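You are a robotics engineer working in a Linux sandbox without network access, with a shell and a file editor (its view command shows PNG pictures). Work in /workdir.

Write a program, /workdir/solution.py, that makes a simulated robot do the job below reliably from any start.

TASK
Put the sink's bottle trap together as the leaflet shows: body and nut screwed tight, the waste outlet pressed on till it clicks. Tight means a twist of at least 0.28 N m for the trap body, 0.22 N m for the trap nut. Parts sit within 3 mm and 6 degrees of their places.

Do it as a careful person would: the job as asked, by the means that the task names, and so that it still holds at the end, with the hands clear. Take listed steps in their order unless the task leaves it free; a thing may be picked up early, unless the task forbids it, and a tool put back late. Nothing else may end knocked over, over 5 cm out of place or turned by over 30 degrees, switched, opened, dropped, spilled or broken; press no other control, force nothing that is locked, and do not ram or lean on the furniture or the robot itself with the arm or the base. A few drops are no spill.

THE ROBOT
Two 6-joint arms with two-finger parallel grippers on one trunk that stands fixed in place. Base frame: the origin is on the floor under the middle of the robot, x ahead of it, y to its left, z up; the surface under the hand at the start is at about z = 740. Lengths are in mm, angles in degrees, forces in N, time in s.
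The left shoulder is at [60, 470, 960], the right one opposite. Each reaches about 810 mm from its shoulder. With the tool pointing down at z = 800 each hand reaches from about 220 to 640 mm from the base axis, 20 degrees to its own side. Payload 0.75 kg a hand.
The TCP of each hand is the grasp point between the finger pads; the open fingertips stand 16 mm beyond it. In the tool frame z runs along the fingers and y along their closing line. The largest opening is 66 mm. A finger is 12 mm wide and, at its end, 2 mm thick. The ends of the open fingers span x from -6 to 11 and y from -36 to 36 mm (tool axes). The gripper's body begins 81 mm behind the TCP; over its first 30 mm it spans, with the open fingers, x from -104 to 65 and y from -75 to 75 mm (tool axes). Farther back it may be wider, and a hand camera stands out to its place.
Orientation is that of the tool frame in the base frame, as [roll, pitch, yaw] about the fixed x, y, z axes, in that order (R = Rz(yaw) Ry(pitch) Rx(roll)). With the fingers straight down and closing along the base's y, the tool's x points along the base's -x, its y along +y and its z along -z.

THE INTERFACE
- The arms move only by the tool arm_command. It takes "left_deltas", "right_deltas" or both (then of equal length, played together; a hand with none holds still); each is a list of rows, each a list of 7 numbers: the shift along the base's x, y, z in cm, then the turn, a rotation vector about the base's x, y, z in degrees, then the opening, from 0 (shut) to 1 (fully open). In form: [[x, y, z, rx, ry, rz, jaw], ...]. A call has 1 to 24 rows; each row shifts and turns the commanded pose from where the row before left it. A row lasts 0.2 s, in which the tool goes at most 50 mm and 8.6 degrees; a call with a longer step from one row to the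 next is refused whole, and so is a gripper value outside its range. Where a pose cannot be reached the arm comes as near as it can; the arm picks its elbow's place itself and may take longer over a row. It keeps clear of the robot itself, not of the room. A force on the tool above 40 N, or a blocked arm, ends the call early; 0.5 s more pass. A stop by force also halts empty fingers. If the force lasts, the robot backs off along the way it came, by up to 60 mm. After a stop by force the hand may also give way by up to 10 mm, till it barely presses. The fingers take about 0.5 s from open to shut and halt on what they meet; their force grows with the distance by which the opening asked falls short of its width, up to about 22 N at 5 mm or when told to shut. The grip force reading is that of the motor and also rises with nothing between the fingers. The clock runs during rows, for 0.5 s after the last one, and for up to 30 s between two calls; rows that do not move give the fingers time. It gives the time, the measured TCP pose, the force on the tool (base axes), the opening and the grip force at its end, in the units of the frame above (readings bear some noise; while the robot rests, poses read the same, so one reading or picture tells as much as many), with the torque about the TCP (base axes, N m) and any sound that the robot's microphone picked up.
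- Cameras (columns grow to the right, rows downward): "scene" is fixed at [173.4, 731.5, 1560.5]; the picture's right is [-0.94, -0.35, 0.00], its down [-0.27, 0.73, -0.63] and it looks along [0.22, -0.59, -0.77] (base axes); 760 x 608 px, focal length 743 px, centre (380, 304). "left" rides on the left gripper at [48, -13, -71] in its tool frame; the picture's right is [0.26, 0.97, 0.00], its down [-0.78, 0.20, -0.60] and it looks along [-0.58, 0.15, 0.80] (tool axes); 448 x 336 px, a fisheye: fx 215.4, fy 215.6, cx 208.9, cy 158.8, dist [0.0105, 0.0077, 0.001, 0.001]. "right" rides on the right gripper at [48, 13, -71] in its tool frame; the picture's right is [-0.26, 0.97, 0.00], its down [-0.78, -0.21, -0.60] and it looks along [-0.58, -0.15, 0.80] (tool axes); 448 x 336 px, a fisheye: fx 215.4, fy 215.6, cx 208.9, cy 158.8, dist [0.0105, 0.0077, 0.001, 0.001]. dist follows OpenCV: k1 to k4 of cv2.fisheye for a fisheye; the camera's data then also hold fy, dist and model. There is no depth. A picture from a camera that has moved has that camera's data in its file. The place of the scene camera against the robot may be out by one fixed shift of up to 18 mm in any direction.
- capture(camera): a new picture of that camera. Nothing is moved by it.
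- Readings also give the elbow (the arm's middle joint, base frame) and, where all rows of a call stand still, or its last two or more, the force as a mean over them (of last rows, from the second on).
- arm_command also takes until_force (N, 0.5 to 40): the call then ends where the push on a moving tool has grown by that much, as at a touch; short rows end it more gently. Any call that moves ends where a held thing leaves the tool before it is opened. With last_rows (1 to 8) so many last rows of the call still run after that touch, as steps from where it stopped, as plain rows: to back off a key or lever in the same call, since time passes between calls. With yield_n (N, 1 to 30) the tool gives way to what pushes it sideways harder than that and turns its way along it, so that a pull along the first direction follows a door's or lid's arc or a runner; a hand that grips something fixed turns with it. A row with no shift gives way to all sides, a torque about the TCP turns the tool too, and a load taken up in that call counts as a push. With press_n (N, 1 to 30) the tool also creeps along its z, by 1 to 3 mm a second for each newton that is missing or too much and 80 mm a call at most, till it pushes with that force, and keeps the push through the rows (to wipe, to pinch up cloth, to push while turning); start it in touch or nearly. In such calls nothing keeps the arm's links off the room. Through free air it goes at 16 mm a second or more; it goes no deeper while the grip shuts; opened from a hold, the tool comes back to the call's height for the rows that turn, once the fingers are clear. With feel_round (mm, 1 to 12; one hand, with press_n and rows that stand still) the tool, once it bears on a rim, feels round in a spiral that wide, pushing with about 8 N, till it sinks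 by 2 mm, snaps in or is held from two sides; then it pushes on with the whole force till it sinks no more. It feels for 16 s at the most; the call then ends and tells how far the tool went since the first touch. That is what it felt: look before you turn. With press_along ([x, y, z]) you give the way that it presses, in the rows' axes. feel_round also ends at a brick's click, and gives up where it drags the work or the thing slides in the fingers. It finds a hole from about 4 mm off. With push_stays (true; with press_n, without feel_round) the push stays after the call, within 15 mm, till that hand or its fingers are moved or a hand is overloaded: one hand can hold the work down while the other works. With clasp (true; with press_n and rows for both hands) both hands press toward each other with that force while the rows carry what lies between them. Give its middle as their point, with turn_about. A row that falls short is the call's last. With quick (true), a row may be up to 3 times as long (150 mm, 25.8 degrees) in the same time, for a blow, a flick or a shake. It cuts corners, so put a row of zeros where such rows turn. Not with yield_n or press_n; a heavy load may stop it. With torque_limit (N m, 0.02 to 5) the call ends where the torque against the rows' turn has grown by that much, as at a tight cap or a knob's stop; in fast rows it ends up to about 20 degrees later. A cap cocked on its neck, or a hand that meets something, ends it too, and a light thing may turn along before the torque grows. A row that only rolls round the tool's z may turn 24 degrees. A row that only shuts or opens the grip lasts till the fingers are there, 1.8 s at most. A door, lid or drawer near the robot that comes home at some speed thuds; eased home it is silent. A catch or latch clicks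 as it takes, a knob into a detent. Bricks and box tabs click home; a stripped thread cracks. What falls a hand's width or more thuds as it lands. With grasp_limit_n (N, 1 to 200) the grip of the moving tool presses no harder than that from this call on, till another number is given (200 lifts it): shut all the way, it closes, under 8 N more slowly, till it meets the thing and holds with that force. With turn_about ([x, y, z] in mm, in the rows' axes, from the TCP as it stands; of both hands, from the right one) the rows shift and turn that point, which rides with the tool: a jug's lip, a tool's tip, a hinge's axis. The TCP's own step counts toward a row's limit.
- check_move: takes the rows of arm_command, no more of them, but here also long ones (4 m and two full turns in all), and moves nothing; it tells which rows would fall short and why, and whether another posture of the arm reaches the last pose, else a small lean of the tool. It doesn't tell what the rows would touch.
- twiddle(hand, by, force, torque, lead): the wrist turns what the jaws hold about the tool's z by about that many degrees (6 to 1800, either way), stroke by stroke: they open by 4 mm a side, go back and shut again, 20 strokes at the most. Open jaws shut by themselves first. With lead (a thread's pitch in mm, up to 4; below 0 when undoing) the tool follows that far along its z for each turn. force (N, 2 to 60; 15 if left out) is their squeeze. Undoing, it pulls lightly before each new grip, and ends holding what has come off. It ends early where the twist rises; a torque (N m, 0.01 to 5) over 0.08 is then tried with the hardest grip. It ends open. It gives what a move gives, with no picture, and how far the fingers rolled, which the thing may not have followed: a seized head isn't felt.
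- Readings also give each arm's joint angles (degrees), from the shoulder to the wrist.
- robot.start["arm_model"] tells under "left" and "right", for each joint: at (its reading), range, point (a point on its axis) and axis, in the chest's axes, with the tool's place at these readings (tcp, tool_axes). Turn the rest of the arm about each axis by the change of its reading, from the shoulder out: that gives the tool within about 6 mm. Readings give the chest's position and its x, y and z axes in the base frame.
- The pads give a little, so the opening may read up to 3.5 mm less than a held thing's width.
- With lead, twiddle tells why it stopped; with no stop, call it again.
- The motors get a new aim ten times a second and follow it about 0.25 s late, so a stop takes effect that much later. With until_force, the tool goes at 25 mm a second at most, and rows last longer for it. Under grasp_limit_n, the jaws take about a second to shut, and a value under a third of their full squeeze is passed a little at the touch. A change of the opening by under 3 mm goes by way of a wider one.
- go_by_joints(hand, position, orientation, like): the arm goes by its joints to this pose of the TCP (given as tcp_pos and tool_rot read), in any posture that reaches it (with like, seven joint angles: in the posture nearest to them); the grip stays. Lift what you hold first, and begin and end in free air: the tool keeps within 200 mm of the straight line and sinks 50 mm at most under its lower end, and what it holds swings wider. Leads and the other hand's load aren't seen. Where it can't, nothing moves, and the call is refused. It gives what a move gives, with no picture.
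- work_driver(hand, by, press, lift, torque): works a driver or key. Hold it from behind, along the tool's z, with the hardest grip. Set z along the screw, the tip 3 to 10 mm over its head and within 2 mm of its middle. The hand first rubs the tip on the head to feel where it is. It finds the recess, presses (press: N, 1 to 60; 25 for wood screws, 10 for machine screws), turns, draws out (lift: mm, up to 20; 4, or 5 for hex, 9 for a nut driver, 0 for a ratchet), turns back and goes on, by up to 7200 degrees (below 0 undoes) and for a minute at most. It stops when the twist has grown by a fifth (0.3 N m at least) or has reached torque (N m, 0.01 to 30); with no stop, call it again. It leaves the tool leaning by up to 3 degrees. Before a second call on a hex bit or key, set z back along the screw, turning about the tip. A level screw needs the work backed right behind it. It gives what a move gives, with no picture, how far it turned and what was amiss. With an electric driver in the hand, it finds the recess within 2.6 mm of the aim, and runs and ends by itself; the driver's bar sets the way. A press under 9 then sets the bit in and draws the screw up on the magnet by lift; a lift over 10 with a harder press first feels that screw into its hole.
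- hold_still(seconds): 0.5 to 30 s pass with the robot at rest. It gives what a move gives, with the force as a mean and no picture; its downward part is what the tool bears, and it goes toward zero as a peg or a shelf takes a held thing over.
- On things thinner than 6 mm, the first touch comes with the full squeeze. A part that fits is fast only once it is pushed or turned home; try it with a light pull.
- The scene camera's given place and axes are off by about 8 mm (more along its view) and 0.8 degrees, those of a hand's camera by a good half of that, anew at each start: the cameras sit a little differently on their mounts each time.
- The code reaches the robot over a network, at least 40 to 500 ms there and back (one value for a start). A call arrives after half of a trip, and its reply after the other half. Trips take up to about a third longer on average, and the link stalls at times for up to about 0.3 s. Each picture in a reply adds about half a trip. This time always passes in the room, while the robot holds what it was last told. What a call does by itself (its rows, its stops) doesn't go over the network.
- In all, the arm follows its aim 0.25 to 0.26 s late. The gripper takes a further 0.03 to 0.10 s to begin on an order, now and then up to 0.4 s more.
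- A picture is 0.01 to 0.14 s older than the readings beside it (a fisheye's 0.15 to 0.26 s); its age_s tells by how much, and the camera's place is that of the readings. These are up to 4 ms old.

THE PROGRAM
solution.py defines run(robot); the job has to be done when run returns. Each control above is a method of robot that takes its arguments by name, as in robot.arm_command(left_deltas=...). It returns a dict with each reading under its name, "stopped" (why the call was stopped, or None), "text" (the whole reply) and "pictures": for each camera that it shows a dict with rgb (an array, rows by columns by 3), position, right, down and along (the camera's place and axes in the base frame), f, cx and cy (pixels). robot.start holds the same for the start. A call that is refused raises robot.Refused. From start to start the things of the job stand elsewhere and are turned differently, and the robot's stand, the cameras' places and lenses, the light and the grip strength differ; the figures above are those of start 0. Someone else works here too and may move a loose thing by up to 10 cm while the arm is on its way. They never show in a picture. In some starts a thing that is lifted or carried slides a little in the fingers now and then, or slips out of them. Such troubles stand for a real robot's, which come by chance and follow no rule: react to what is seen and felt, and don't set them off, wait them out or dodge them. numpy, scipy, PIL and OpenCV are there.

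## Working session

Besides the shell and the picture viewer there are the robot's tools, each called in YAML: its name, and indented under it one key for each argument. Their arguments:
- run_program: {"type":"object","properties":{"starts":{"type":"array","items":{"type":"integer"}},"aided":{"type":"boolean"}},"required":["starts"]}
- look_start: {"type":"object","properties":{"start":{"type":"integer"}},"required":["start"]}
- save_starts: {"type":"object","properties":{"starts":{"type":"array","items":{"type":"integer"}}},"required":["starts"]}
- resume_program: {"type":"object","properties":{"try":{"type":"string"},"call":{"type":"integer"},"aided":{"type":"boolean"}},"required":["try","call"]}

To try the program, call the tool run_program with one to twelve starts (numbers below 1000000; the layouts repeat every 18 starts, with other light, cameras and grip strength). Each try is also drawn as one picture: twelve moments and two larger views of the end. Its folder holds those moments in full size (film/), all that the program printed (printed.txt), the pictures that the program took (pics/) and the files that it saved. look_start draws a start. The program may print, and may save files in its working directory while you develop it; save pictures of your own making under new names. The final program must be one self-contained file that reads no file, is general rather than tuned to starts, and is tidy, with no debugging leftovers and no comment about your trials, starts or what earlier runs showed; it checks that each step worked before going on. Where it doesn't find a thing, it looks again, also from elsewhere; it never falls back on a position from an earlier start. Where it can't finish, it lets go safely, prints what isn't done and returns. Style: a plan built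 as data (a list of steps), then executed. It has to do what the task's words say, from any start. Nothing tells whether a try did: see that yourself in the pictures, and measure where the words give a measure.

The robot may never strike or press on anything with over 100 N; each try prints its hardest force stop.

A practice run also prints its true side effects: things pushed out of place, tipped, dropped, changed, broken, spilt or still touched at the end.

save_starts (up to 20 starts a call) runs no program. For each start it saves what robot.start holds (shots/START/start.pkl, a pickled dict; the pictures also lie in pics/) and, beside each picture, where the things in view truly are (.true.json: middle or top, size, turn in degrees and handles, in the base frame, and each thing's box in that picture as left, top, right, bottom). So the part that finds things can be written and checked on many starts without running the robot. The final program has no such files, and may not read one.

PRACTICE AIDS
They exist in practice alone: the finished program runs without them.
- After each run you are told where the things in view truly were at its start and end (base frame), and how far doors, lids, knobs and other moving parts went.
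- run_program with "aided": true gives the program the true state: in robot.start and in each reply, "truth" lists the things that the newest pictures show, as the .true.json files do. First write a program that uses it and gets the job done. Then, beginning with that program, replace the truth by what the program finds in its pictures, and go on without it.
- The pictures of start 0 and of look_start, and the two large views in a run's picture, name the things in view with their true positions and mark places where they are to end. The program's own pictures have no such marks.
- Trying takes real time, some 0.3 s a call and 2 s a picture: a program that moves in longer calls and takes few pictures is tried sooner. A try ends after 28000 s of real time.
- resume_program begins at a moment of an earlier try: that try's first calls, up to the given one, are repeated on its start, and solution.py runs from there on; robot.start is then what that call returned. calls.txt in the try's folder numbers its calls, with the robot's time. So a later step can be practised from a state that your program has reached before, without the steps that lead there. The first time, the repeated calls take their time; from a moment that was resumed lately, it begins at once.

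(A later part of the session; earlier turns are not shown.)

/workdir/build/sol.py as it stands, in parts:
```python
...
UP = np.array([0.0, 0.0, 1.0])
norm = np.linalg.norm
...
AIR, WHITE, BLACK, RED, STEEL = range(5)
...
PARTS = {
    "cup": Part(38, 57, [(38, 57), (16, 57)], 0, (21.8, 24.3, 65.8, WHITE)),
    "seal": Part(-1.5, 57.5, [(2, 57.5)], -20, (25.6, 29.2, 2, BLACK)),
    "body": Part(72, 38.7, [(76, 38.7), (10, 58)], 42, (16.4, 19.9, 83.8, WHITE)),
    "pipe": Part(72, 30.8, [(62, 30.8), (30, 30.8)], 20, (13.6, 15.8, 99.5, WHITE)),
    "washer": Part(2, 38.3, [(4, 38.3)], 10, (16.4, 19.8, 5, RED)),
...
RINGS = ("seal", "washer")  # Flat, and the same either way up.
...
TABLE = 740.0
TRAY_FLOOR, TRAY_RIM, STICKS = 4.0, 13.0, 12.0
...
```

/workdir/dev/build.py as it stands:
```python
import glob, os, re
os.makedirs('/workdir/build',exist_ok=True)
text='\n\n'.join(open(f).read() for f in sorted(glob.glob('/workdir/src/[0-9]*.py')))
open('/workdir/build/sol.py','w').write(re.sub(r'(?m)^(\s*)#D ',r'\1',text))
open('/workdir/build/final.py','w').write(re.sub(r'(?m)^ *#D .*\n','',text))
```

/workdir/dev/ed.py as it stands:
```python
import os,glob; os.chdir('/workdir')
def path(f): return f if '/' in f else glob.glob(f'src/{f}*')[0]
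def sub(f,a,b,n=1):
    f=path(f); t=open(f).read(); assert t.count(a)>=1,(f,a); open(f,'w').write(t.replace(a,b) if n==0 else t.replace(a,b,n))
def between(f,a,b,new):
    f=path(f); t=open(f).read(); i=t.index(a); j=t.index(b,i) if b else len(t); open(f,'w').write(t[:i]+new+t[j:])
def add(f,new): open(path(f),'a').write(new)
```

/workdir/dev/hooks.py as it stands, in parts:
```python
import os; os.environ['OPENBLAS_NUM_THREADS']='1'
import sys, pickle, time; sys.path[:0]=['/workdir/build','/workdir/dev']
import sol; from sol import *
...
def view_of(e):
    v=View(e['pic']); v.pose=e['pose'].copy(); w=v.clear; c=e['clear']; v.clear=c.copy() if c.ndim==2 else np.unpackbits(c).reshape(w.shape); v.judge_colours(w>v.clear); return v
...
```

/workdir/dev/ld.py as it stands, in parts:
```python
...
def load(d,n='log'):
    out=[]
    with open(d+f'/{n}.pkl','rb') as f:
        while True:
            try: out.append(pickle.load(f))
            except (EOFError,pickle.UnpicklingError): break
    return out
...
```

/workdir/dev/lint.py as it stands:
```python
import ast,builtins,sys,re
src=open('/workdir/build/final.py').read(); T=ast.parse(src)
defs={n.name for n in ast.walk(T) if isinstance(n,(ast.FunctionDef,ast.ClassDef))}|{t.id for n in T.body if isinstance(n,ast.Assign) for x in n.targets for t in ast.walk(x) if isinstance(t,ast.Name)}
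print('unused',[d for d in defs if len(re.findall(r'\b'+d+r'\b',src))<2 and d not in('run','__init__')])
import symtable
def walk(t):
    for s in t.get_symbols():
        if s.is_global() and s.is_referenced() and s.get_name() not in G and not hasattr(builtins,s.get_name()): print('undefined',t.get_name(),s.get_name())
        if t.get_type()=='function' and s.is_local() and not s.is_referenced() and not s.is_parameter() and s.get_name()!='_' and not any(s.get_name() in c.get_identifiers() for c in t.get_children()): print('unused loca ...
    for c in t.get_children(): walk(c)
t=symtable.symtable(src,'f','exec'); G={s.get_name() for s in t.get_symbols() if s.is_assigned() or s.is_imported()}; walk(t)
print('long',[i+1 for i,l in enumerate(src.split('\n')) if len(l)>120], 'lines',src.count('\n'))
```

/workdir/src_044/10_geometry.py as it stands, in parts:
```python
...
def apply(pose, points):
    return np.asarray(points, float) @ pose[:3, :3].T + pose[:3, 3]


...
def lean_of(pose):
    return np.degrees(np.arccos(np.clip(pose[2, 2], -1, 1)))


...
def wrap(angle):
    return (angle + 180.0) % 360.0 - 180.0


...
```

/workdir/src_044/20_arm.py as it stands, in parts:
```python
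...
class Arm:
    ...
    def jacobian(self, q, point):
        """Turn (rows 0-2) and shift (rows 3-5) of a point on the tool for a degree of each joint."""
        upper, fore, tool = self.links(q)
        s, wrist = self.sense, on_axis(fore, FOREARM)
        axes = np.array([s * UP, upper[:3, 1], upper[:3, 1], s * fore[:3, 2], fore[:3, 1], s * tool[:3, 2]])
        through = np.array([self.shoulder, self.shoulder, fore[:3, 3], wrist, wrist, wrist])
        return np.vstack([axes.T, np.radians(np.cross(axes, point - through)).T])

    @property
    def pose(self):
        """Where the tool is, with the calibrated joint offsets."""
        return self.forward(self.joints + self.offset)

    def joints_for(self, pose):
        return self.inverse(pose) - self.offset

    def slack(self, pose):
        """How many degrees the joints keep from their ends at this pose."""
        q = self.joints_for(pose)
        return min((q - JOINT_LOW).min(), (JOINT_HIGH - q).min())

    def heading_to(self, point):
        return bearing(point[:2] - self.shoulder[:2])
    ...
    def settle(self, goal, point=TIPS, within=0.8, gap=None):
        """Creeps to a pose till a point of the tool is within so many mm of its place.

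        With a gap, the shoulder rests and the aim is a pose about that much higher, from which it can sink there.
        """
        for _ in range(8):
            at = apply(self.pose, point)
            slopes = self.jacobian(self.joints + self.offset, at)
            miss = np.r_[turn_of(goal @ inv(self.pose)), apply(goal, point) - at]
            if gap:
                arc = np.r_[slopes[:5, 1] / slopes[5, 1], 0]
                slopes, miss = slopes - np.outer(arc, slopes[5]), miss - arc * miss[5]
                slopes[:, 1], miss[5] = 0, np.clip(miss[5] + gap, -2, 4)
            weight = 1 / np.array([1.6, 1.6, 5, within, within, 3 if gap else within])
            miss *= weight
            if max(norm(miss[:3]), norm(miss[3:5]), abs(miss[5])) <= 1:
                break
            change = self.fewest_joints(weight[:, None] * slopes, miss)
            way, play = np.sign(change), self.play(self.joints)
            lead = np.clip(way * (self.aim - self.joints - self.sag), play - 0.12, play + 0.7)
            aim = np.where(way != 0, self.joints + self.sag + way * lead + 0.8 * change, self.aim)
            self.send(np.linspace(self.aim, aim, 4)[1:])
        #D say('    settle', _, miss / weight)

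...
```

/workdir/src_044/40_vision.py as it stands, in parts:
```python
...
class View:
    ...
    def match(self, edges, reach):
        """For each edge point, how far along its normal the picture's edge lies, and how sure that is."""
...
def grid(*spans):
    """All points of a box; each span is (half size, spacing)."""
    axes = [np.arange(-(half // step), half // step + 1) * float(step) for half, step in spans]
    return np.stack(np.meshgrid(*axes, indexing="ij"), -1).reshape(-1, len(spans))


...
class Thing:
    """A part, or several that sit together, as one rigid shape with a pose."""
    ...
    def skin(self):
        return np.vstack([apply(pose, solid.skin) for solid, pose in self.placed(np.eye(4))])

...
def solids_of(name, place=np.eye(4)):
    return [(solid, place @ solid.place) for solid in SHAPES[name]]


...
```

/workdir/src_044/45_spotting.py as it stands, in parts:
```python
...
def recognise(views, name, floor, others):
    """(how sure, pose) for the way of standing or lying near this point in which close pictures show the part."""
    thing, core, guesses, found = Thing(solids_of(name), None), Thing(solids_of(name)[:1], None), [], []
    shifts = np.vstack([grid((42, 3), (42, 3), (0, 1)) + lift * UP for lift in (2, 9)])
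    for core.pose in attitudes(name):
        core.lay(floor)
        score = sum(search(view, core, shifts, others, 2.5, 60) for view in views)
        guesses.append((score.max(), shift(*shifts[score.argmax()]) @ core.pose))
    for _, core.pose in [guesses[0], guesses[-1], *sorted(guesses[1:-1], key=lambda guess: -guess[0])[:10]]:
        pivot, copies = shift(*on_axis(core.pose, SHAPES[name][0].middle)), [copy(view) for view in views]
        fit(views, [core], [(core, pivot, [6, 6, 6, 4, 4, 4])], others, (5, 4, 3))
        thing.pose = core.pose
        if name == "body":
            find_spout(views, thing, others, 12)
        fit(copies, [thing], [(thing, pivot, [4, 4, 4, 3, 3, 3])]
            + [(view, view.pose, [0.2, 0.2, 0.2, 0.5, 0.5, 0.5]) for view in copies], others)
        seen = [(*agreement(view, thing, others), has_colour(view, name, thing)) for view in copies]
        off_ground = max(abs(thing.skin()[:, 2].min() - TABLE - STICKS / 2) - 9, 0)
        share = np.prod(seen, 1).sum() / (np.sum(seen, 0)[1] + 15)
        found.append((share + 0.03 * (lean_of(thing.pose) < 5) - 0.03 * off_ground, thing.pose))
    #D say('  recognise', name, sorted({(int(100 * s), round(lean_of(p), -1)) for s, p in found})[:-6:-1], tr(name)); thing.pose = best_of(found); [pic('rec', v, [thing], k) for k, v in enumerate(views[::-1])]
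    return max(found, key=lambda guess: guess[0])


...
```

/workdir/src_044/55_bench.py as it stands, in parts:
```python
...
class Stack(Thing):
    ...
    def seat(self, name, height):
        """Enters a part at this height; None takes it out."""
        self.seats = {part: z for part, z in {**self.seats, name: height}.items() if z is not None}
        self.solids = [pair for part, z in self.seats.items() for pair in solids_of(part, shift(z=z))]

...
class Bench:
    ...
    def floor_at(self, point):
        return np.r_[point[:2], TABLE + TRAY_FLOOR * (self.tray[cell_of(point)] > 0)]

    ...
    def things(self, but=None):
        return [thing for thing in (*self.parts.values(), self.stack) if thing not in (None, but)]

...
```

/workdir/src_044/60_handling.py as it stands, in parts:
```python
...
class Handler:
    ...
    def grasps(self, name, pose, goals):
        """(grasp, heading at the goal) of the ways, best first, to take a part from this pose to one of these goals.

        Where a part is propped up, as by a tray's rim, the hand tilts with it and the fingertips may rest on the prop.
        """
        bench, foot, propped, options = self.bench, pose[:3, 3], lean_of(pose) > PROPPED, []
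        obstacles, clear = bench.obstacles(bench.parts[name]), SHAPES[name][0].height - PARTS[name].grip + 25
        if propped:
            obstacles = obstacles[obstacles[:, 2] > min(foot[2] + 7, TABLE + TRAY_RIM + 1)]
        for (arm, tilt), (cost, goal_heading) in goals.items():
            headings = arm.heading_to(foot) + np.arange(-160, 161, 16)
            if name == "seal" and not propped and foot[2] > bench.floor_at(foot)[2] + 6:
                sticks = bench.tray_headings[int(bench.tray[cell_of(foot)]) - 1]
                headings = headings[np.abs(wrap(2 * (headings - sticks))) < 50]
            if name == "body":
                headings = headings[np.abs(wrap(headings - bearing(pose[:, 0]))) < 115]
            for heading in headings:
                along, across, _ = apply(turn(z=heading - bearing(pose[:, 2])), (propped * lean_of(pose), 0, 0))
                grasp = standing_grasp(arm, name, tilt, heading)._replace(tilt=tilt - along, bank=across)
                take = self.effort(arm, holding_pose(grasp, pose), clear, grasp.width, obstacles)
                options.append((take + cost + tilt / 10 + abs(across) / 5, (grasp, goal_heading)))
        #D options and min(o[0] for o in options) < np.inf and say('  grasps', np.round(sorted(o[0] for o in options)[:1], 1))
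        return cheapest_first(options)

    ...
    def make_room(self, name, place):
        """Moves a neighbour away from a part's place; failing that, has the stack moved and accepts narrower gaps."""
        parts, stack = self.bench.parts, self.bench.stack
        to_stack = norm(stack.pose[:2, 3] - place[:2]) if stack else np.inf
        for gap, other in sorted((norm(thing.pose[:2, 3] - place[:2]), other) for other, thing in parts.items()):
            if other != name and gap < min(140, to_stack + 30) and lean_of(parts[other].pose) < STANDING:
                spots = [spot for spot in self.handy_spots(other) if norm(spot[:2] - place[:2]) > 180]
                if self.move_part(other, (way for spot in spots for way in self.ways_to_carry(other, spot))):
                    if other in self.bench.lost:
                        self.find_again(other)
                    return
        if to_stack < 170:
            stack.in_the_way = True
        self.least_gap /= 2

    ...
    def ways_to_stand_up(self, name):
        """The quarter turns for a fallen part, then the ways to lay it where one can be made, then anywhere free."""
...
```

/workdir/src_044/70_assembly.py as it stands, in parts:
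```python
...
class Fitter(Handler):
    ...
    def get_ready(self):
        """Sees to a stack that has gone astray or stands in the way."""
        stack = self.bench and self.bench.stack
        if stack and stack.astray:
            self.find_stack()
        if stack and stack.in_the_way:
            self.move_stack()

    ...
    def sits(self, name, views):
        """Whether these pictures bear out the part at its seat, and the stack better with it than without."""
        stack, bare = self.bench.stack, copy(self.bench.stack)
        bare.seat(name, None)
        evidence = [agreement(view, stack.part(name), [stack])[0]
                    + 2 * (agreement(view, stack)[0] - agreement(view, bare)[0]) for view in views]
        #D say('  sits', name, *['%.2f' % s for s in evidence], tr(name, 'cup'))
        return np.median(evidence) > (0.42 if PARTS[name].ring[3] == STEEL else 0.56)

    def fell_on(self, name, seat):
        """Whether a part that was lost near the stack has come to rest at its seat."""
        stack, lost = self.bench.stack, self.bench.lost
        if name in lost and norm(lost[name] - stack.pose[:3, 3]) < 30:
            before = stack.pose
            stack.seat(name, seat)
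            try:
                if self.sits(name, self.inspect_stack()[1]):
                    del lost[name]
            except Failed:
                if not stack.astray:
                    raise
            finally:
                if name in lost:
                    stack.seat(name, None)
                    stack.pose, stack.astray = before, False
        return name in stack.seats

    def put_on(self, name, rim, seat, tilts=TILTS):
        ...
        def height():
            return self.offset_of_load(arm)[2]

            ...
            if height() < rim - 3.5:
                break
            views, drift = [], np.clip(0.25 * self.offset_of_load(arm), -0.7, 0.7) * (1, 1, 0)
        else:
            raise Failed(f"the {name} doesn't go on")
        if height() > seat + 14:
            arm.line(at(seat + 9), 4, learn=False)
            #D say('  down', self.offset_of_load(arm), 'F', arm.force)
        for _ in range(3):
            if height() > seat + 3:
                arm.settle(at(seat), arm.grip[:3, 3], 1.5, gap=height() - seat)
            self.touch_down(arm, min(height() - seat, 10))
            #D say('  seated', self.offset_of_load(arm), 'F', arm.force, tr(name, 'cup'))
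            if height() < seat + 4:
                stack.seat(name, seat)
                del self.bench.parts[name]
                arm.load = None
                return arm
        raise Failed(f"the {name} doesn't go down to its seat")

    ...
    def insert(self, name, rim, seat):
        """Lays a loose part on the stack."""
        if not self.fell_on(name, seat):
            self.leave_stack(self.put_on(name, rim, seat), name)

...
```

```bash
cd /workdir && for f in runs/0[23][0-9]_*/dbg.txt; do awk -v f=$f '/=== /{s=$3} /gripped cup/{if(s==3) print f, $0}' $f; done | cut -c1-100 | head; cat > /tmp/e.py <<'EOF'
import sys; sys.path.insert(0,'/workdir/dev')
from ed import *
sub('45','''    shifts = np.vstack([grid((42, 3), (42, 3), (0, 1)) + lift * UP for lift in (2, 9)])
''','''    lifts = (2, 9, 16, 23) if name == "seal" else (2, 9)  # The seal can hang on the cup's rim.
    shifts = np.vstack([grid((42, 3), (42, 3), (0, 1)) + lift * UP for lift in lifts])
''')
sub('45','''        off_ground = max(abs(thing.skin()[:, 2].min() - TABLE - STICKS / 2) - 9, 0)
''','''        lowest = thing.skin()[:, 2].min() - TABLE
        off_ground = abs(lowest - np.clip(lowest, -3, lifts[-1] + 6 if lean_of(thing.pose) > 30 else 15))
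''')
sub('70','np.median(evidence) > (0.42 if PARTS[name].ring[3] == STEEL else 0.56)','np.mean(evidence) > (0.42 if PARTS[name].ring[3] == STEEL else 0.58)')
sub('70','if name in lost and norm(lost[name] - stack.pose[:3, 3]) < 30:','if name in lost:')
sub('70','Whether a part that was lost near the stack has come','Whether a lost part has come')
sub('70','''        for _ in range(3):
            if height() > seat + 3:''','''        for leeway in (4, 4, 9 if name in RINGS else 4):
            if height() > seat + 3:''')
sub('70','''            if height() < seat + 4:
                stack.seat''','''            if height() < seat + leeway:
                stack.seat''')
sub('55','''    @property
    def top(self):''','''    @property
    def portable(self):
        """Whether it can be lifted; a bare seal on the cup would come off in the fingers."""
        return "seal" not in self.seats or "body" in self.fastened

    @property
    def top(self):''')
sub('70','if stack and stack.in_the_way:','if stack and stack.in_the_way and stack.portable:')
sub('60','''        if to_stack < 170:
            stack.in_the_way = True
''','''        if to_stack < 170 and stack.portable and (self.least_gap < 2 or name in self.bench.lost):
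            stack.in_the_way = True
''')
sub('60','has the stack moved and accepts narrower gaps."""','accepts narrower gaps or has the stack moved."""')
sub('60','''                headings = headings[np.abs(wrap(2 * (headings - sticks))) < 50]
''','''                headings = headings[np.abs(wrap(2 * (headings - sticks))) < 50]
            elif name == "seal" and not propped and tilt > 16:
                continue
''')
sub('20','''            weight = 1 / np.array([1.6''','''            elif self.force[2] > 14:
                miss[5] = max(miss[5], 0)
            weight = 1 / np.array([1.6''')
sub('20','''till a point of the tool is within so many mm of its place.
''','''till a point of the tool is within so many mm of its place, or rests on something over it.
''')
EOF
python3 /tmp/e.py && python3 dev/build.py && python3 dev/lint.py | tail -1
cat > /tmp/t2.py <<'EOF'
import sys,re,glob; sys.path.insert(0,'/workdir/dev')
from hooks import *
LIVE['quiet']=True
def log(run):
    f=open(f'/workdir/runs/{run}/log.pkl','rb'); out={}
    while True:
        try: e=pickle.load(f); out[e['call']]=e
        except EOFError: return out
        if e['call']>300: return out
todo=[('044_start612','c87',99,'seal',(384,131),150),('044_start619','c81',93,'seal',(337,21),160),('044_start614','c75',87,'seal',(389,92),140),('039_start604','c108',119,'seal',(344,-176),150)]
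for run,st,after,name,at,end in todo[int(sys.argv[1])::2]:
    job,s=pickle.load(open(f'/workdir/runs/{run}/state_{st}.pkl','rb')); b=job.bench; b.parts.pop(name,None); b.stack.seat('cup',0.0)
    for a in job.rig.arms: a.load=None
    for n,t in b.parts.items(): t.solids=solids_of(n)
    L=log(run); ks=[k for k in sorted(L) if k>after][:3]
    t=time.time(); sure,p=recognise([view_of(L[k]) for k in ks],name,b.floor_at(np.r_[at,0]),b.things())
    print(run,ks,'%.2f'%sure,p[:3,3],'lean %.0f'%lean_of(p),L[ks[-1]]['truth'][name]['centre'],'%.1fs'%(time.time()-t)); p0=p
    out=[]
    for l in open(f'/workdir/runs/{run}/dbg.txt'):
        m=re.match(r'\[(\d+)\]\s+recognise '+name+r' \[\((\d+)',l)
        if m and after<int(m[1])<end:
            ks=[k for k in sorted(L) if int(m[1])-8<k<=int(m[1])]; e=L[ks[-1]]
            place=apply(e['tool'],(-70,0,120)); place=place if place[2]<770 else apply(e['tool'],(-70,0,170 if place[2]<820 else 270))
            sure,p=recognise([view_of(L[k]) for k in ks],name,b.floor_at(place),b.things()); out.append((int(m[2]),int(100*sure),int(lean_of(p)),p[:3,3].round()))
    print('   other',*out)
    b.parts[name]=Thing(solids_of(name),p0)
    for job.least_gap in (7,3.5,1.75):
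        print('   gap',job.least_gap,[(g.arm.side,np.round(g[4:]),round(lean_of(h))) for g,h in islice(job.ways_to_stand_up('seal'),2)])
EOF
(python3 /tmp/t2.py 0 > /tmp/o0 2>&1 & python3 /tmp/t2.py 1 > /tmp/o1 2>&1; wait); cat /tmp/o0 /tmp/o1 | sed 's/array//g' | cut -c1-260 | head -30
```

```text
long [] lines 2081
044_start612 [103, 106, 109] 0.78 [387.6 126.4 796.1] lean 58 [383.0, 126.0, 796.0] 11.0s
   other (52, 46, 89, ([622., 181., 798.])) (49, 53, 89, ([338.,  56., 780.])) (64, 66, 54, ([390., 124., 793.])) (57, 57, 61, ([574., 357., 764.]))
   gap 7 []
   gap 3.5 [('left', ([ 55., 305.,   0.]), 32), ('left', ([ 30., 305.,   0.]), 58)]
   gap 1.75 [('left', ([ 55., 305.,   0.]), 32), ('left', ([-20., 125.,   0.]), 32)]
044_start614 [91, 94, 97] 0.88 [388.7  89.  792.8] lean 64 [389.0, 91.0, 793.0] 9.6s
   other (49, 38, 69, ([667., 363., 766.])) (58, 87, 63, ([389.,  89., 793.])) (25, 25, 77, ([558., 352., 775.]))
   gap 7 []
   gap 3.5 []
   gap 1.75 [('left', ([ 55., 296.,   0.]), 32), ('left', ([-35., 116.,   0.]), 32)]
044_start619 [97, 100, 103] 0.64 [338.4  18.9 800. ] lean 58 [335.0, 20.0, 800.0] 10.3s
   other (41, 45, 62, ([511., 183., 770.])) (46, 44, 62, ([287., 283., 769.])) (48, 47, 3, ([351., -22., 744.])) (53, 64, 58, ([338.,  19., 800.])) (62, 63, 4, ([347.,   1., 743.]))
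   gap 7 []
   gap 3.5 [('left', ([ 55., 299.,   0.]), 32)]
   gap 1.75 [('left', ([ 55., 299.,   0.]), 32), ('left', ([ 30., 299.,   0.]), 58)]
039_start604 [123, 126, 129] 0.82 [ 342.2 -175.6  786.4] lean 84 [339.0, -173.0, 785.0] 9.9s
   other (31, 42, 74, ([338., -74., 772.])) (14, 33, 80, ([206.,  49., 766.]))
   gap 7 []
   gap 3.5 [('right', ([-20., 171.,   0.]), 32), ('right', ([ 45., 351.,   0.]), 32)]
   gap 1.75 [('right', ([-20., 171.,   0.]), 32), ('right', ([ 45., 351.,   0.]), 32)]
```

```bash
cd /workdir && ls src dev && wc -l src/*.py
```

```text
dev:
__pycache__
ba2.py
bench18.pkl
bench35.pkl
build.py
core.py
cp.py
data.pkl
drop.py
drop2.py
ds.py
ds.sh
ed.py
exp.py
fin.py
hooks.py
kin.py
layouts.py
ld.py
lg.sh
lib0.py
lint.py
main.py
mkdata.py
mm.py
mock.py
mv.py
plot.py
rec
recset.py
rect.py
recv.py
replay.py
seatstat.py
slides.py
sol_609.py
sol_drop.py
sol_full.py
sol_mix.py
sol_res.py
sol_slip.py
state_c0.pkl
stre.py
strt.py
strt2.py
stuck.py
sum.sh
sv.py
t10.py
t11.py
t12.py
t13.py
t14.py
t15.py
t16.py
t17.py
t18.py
t19.py
t31.py
t32.py
t5.py
t6.py
t7.py
t8.py
t9.py
tile.py
vv.py

src:
00_head.py
10_geometry.py
20_arm.py
30_shapes.py
31_profiles.py
32_parts.py
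40_vision.py
45_spotting.py
50_rig.py
55_bench.py
60_handling.py
70_assembly.py
90_plan.py
    16 src/00_head.py
    83 src/10_geometry.py
   249 src/20_arm.py
    84 src/30_shapes.py
    25 src/31_profiles.py
    15 src/32_parts.py
   264 src/40_vision.py
   166 src/45_spotting.py
    66 src/50_rig.py
   162 src/55_bench.py
   462 src/60_handling.py
   448 src/70_assembly.py
    53 src/90_plan.py
  2093 total
```

```bash
cd /workdir && python3 dev/build.py && python3 dev/lint.py | head -20 && cp build/final.py solution.py && wc solution.py && grep -n "#D" solution.py | head
```

```text
unused []
unused local plain_sightings name
unused local residuals places
undefined top self
unused local inland distance
unused local fallen_grasps obstacles
unused local quarter_turns by
unused local sits stack
long [] lines 2081
  2081  12369 103486 solution.py
```

```bash
cd /workdir && cat src/90_plan.py && sed -n 1,250p src/70_assembly.py
```

```text
# ---------------------------------------------------------------- the plan

# Heights are those of the part's foot over the cup's: where it meets the rim, rests at first and sits in the end.
Step = namedtuple("Step", "title action details")
PLAN = [
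    Step("find the parts", Fitter.survey, {}),
    Step("stand the cup ready", Fitter.stand_cup, {}),
    Step("lay the seal on the cup", Fitter.insert, dict(name="seal", rim=66, seat=52)),
    Step("screw the body on", Fitter.screw_on, dict(name="body", rim=66, rest=64.5, seat=56, tilts=(0,))),
    Step("tighten the body", Fitter.tighten, dict(name="body", height=50, twist=0.28)),
    Step("put the pipe in", Fitter.insert, dict(name="pipe", rim=140, seat=96)),
    Step("slide the washer down the pipe", Fitter.insert, dict(name="washer", rim=196, seat=140)),
    Step("screw the nut on", Fitter.screw_on, dict(name="nut", rim=175, rest=136.5, seat=129, tilts=TILTS)),
    Step("tighten the nut", Fitter.tighten, dict(name="nut", height=9, twist=0.22)),
    Step("press the outlet on", Fitter.press_on, dict(name="outlet", rim=196, rest=184, seat=180)),
    Step("put the sieve in", Fitter.insert, dict(name="sieve", rim=222, seat=200)),
]
ATTEMPTS = 8
# Pictures that show too little can also leave a computation without data.
TROUBLES = (Failed, ValueError, IndexError, cv2.error)


def clear_hands(fitter):
    for _ in range(ATTEMPTS):
        try:
            return fitter.clear_hands()
        except TROUBLES as trouble:
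            print(f"While clearing the hands: {trouble}.")
            #D say('TROUBLE clearing', trouble)


def carry_out(fitter, step):
    """Tries a step till it has worked, with the hands cleared in between; tells whether it has."""
    for _ in range(ATTEMPTS):
        try:
            fitter.get_ready()
            step.action(fitter, **step.details)
            return True
        except TROUBLES as trouble:
            print(f"While trying to {step.title}: {trouble}.")
            #D say('TROUBLE', trouble); save(fitter, 'c%d' % S['calls'])
            clear_hands(fitter)
    return False


def run(robot):
    fitter = Fitter(robot)
    for number, step in enumerate(PLAN):
        if not carry_out(fitter, step):
            print("Not done:", "; ".join(step.title for step in PLAN[number:]) + ".")
            return
    clear_hands(fitter)
    print("The bottle trap is put together.")
# ---------------------------------------------------------------- putting the trap together

SCREWING_REACH = 562.0
CREEP = 7.0  # Allowed for the stack creeping away from the arm that screws.
STROKE, STROKE_LEAD = 320.0, 2.7
SIDE_TILT, SIDE_HEIGHT, SIDE_POINT = 74.0, 33.0, np.array([2.5, 0.0, 7.0])
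SIDE_WAY = ((100, 115), (60, 20), (36, 4), (0, 0))


def side_pose(arm, foot, back=0.0, up=0.0):
    """The tool pose that holds the cup from the side, or one on the way there."""
    heading = arm.heading_to(foot)
    point = foot + apply(turn(z=heading), (-back, 0, SIDE_HEIGHT + up))
    return tool_pose(point, heading, SIDE_TILT) @ shift(*-SIDE_POINT)


def lift_for_holder(holder, foot, obstacles):
    """How far the stack has to be lifted off this foot for that hand to get at the cup."""
    for lift in range(26, 135, 12):
        poses = [side_pose(holder, foot + lift * UP, *stage) for stage in SIDE_WAY]
        if all(holder.slack(pose) > 0 and holder.joints_for(pose)[4] < -10
               and clearance(pose, MAX_OPENING, obstacles) > 11 for pose in poses):
            return lift
    return np.inf


def rolled(arm):
    """How far the hand is turned clockwise from facing away from its shoulder."""
    return wrap(arm.heading_to(arm.pose[:3, 3]) + 90 - bearing(arm.pose[:, 1]))


class Fitter(Handler):
    """The steps of the job. Each can be tried again after clear_hands."""

    holder = None

    def choose_site(self, cup):
        """A level place with room round it where one hand can screw while the other holds."""
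        bench, arms = self.bench, self.rig.arms
        spots = bench.level_spots(46)
        reach = np.array([arm.reach_to(spots) for arm in arms])
        near, far = np.sort(reach, 0)
        usable = (spots[:, 0] >= 350) & (near < SCREWING_REACH - 8) & (near > 330) & (far < 760)
        if bench.stack:
            foot = bench.stack.pose[:3, 3]
            usable &= self.nearest_arm(foot).reach_to(spots) < SCREWING_REACH
            if bench.lost:
                usable &= norm(spots - foot, axis=1) > 100
        spots, reach = spots[usable], reach[:, usable]
        cost = np.maximum(reach - 540, 0).sum(0) / 45 + (spots[:, 0] < 365) * 0.5
        cost += np.maximum(90 - bench.inland(spots), 0) / 25
        if "body" in bench.parts:
            cost += 2.0 * (self.nearest_arm(bench.parts["body"].pose[:3, 3]).reach_to(spots) > SCREWING_REACH)
        for thing in bench.things(cup):
            gap = norm(spots[:, None, :2] - thing.skin()[:, :2], axis=2).min(1)
            cost += (np.maximum(100 - gap, 0) / 25) ** 2 + 50 * (gap < 48)
        obstacles, options = bench.obstacles(cup), []
        for k in np.argsort(cost)[:120:2]:
            options.append((cost[k] + lift_for_holder(arms[reach[:, k].argmax()], spots[k], obstacles) / 30, k))
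        if min(options, default=(np.inf,))[0] > 50:
            raise Failed("there is no room on the table to work in")
        #D say('site', spots[min(options)[1]], 'cost %.1f %.1f' % (cost[min(options)[1]], min(options)[0]), 'reach', reach[:, min(options)[1]])
        best = spots[min(options)[1]]
        return best - apply(turn(z=self.nearest_arm(best).heading_to(best)), (CREEP, 0, 0))

    def stand_cup(self):
        """Stands the cup where both hands can work on it."""
        bench = self.bench
        site = self.choose_site(bench.parts.get("cup"))
        arm, heading = self.fetch("cup", site, 20)
        self.set_down(arm, "cup", self.carrying_pose(arm, site, heading) @ arm.grip)
        if "cup" in bench.lost or norm(bench.parts["cup"].pose[:2, 3] - site[:2]) > 15:
            raise Failed("the cup doesn't stand where it was put")
        bench.stack = Stack(bench.parts.pop("cup").pose, site)

    def sight_stack(self, arm, views, reach, depth, turned=False):
        """Corrects the stack's pose, off by up to reach sideways and depth in height, from one more picture."""
        stack, view = self.bench.stack, self.rig.look(arm)
        if arm.load:
            self.sight_load(view)
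        before = stack.pose
        if not views:
            stack.pose = upright(stack.pose, stack.top)
            locate(view, stack, stack.top, reach, depth)
            stack.pose = upright(stack.pose, stack.top)
        else:
            shifts = grid((reach, 0.8), (reach, 0.8), (depth, 2))
            score = search(view, stack, shifts) - 0.001 * norm(shifts, axis=1)
            stack.pose = shift(*shifts[score.argmax()]) @ stack.pose
        if turned and "body" in stack.seats:
            find_spout([*views, view], stack)
        fit([*views, view], [stack],
            [(stack, stack.pose @ shift(z=stack.top), [0.4, 0.4, 4, 3, 3, min(depth, 1)])]
            + [(earlier, earlier.pose, [0.08, 0.08, 0.1, 0.15, 0.15, 0.15]) for earlier in views])
        views.append(view)
        #D say('  stack moved', on_axis(stack.pose, stack.top) - on_axis(before, stack.top), err('cup', stack.pose), 'q', *['%.2f/%d' % agreement(v, stack) for v in views], *(['rel', self.offset_of_load(arm), rel(self, arm)] if arm.load else [])); pic('stack', view, [stack, *view.around])
        stack.astray = len(views) == 1 and agreement(view, stack)[0] < 0.43
        if stack.astray:
            stack.pose = before
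            raise Failed("the stack is not where it was")

    def find_stack(self):
        """Looks for the stack round its last place."""
        stack = self.bench.stack
        last = self.bench.floor_at(stack.pose[:3, 3])
        stack.pose = shift(*last)
        shifts, score = grid((130, 2), (130, 2), (0, 1)), np.zeros((131, 131))
        for view in self.look_at(last + stack.top * UP):
            score += cv2.dilate(search(view, stack, shifts, span=2).reshape(score.shape), np.ones((3, 3)))
        stack.pose = shift(*self.bench.floor_at(last + shifts[score.argmax()]))
        #D say('  stack found', stack.pose[:3, 3], score.max(), err('cup', stack.pose))
        self.inspect_stack()
        stack.in_the_way |= norm(stack.pose[:2, 3] - last[:2]) > 25

    def move_stack(self):
        """Carries the stack to a place with more room."""
        stack = self.bench.stack
        stack.in_the_way = False
        site, name = self.choose_site(stack), max(stack.fastened, key=stack.seats.get)
        arm, _ = self.inspect_stack()
        self.lift_stack(arm, name, PARTS[name].grip, 20)
        self.travel(arm, self.carrying_pose(arm, site + 20 * UP, arm.heading_to(site)))
        stack.site = site
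        self.check_hold(arm, name)
        self.lower_stack(arm)

    def get_ready(self):
        """Sees to a stack that has gone astray or stands in the way."""
        stack = self.bench and self.bench.stack
        if stack and stack.astray:
            self.find_stack()
        if stack and stack.in_the_way and stack.portable:
            self.move_stack()

    def inspect_stack(self):
        """Brings the hand that screws over the stack and looks at it from all sides; gives that arm and its views."""
        stack, views = self.bench.stack, []
        arm = self.nearest_arm(stack.pose[:3, 3])
        self.park(self.rig.other(arm))
        arm.opening = MAX_OPENING
        for roll in (120, 0, -120):
            self.travel(arm, arm.within_reach(self.axis_pose(arm, stack.top + 14, roll)))
            self.sight_stack(arm, views, 2 if views else 14, 1 if views else 6, turned=True)
        return arm, views

    def offset_of_load(self, arm):
        """Where the load's foot is from the stack's foot, with z along the stack."""
        stack = self.bench.stack
        return apply(turn(*swing(stack.pose[:3, 2], UP)), (arm.pose @ arm.grip - stack.pose)[:3, 3])

    def sits(self, name, views):
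        """Whether these pictures bear out the part at its seat, and the stack better with it than without."""
        stack, bare = self.bench.stack, copy(self.bench.stack)
        bare.seat(name, None)
        evidence = [agreement(view, stack.part(name), [stack])[0]
                    + 2 * (agreement(view, stack)[0] - agreement(view, bare)[0]) for view in views]
        #D say('  sits', name, *['%.2f' % s for s in evidence], tr(name, 'cup'))
        return np.mean(evidence) > (0.42 if PARTS[name].ring[3] == STEEL else 0.58)

    def fell_on(self, name, seat):
        """Whether a lost part has come to rest at its seat."""
        stack, lost = self.bench.stack, self.bench.lost
        if name in lost:
            before = stack.pose
            stack.seat(name, seat)
            try:
                if self.sits(name, self.inspect_stack()[1]):
                    del lost[name]
            except Failed:
                if not stack.astray:
                    raise
            finally:
                if name in lost:
                    stack.seat(name, None)
                    stack.pose, stack.astray = before, False
        return name in stack.seats

    def put_on(self, name, rim, seat, tilts=TILTS):
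        """Fetches a part, leads its foot past a rim and lowers it onto its seat; gives the arm, still holding."""
        stack = self.bench.stack
        arm, heading = self.fetch(name, on_axis(stack.pose, seat), stack.top - seat + 22, tilts)
        views, drift = [], np.zeros(3)

        def at(height):
            return self.carrying_pose(arm, on_axis(stack.pose, height) - drift, heading, stack.pose[:3, 2])

        def height():
            return self.offset_of_load(arm)[2]

        ahead = apply(turn(z=heading), (PARTS[name].ahead, 0, 0))
        self.travel(arm, arm.within_reach(shift(*ahead) @ at(stack.top + 24)))
        self.check_hold(arm, name)
        self.sight_stack(arm, views, 14, 6)
        if rim < stack.top - 5:
            arm.line(at(stack.top + 10), 8)
            self.sight_stack(arm, views, 2, 1)
            arm.settle(at(stack.top + 8), arm.grip[:3, 3], 1.5)
        for _ in range(8):
            arm.line(arm.swung_up(at(rim - 1), arm.grip[:3, 3], 14), 6)
            self.sight_stack(arm, views, 2 if views else 8, 1)
            arm.sink(height() - rim - 6)
            arm.settle(at(rim - 1), arm.grip[:3, 3], 1.0, gap=5)
            self.sight_stack(arm, views, 0, 1)
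            arm.settle(at(rim - 1), arm.grip[:3, 3], 0.6, gap=5)
            #D say('  hover', self.offset_of_load(arm))
            arm.sink(height() - rim + 6)
            #D say('  entered', self.offset_of_load(arm), 'rim', rim, 'F', arm.force)
            if height() < max(rim - 3.5, seat + 4):
                break
            if arm.force[2] < 6:
                arm.sink(3)
            #D say('  AGAIN', self.offset_of_load(arm), 'F', arm.force); pic('again', self.rig.look(arm), [stack])
            if height() < rim - 3.5:
                break
            views, drift = [], np.clip(0.25 * self.offset_of_load(arm), -0.7, 0.7) * (1, 1, 0)
        else:
            raise Failed(f"the {name} doesn't go on")
        if height() > seat + 14:
            arm.line(at(seat + 9), 4, learn=False)
            #D say('  down', self.offset_of_load(arm), 'F', arm.force)
        for leeway in (4, 4, 9 if name in RINGS else 4):
            if height() > seat + 3:
                arm.settle(at(seat), arm.grip[:3, 3], 1.5, gap=height() - seat)
            self.touch_down(arm, min(height() - seat, 10))
            #D say('  seated', self.offset_of_load(arm), 'F', arm.force, tr(name, 'cup'))
            if height() < seat + leeway:
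                stack.seat(name, seat)
                del self.bench.parts[name]
                arm.load = None
                return arm
        raise Failed(f"the {name} doesn't go down to its seat")

    def leave_stack(self, arm, name):
        """Lets go of a part on the stack and looks whether it stays at its seat."""
        stack, views = self.bench.stack, []
        self.let_go(arm, PARTS[name].width + 16, self.depth_in_stack(arm))
        arm.set_jaws(MAX_OPENING)
        self.sight_stack(arm, views, 10, 0.5)
        if not self.sits(name, views):
            stack.seat(name, None)
            self.bench.lose(name, stack.pose[:3, 3])
            raise Failed(f"the {name} is not seen at its seat")

    def depth_in_stack(self, arm):
        """How far the hand has to rise for its fingers and its load to be clear of the stack."""
        stack = self.bench.stack
        lowest = min([apply(arm.pose, TIPS)] + ([(arm.pose @ arm.grip)[:3, 3]] if arm.load else []), key=lambda p: p[2])
        if stack is None or norm(lowest[:2] - stack.pose[:2, 3]) > 70:
            return 0.0
        return max(on_axis(stack.pose, stack.top + 14)[2] - lowest[2], 0)
```

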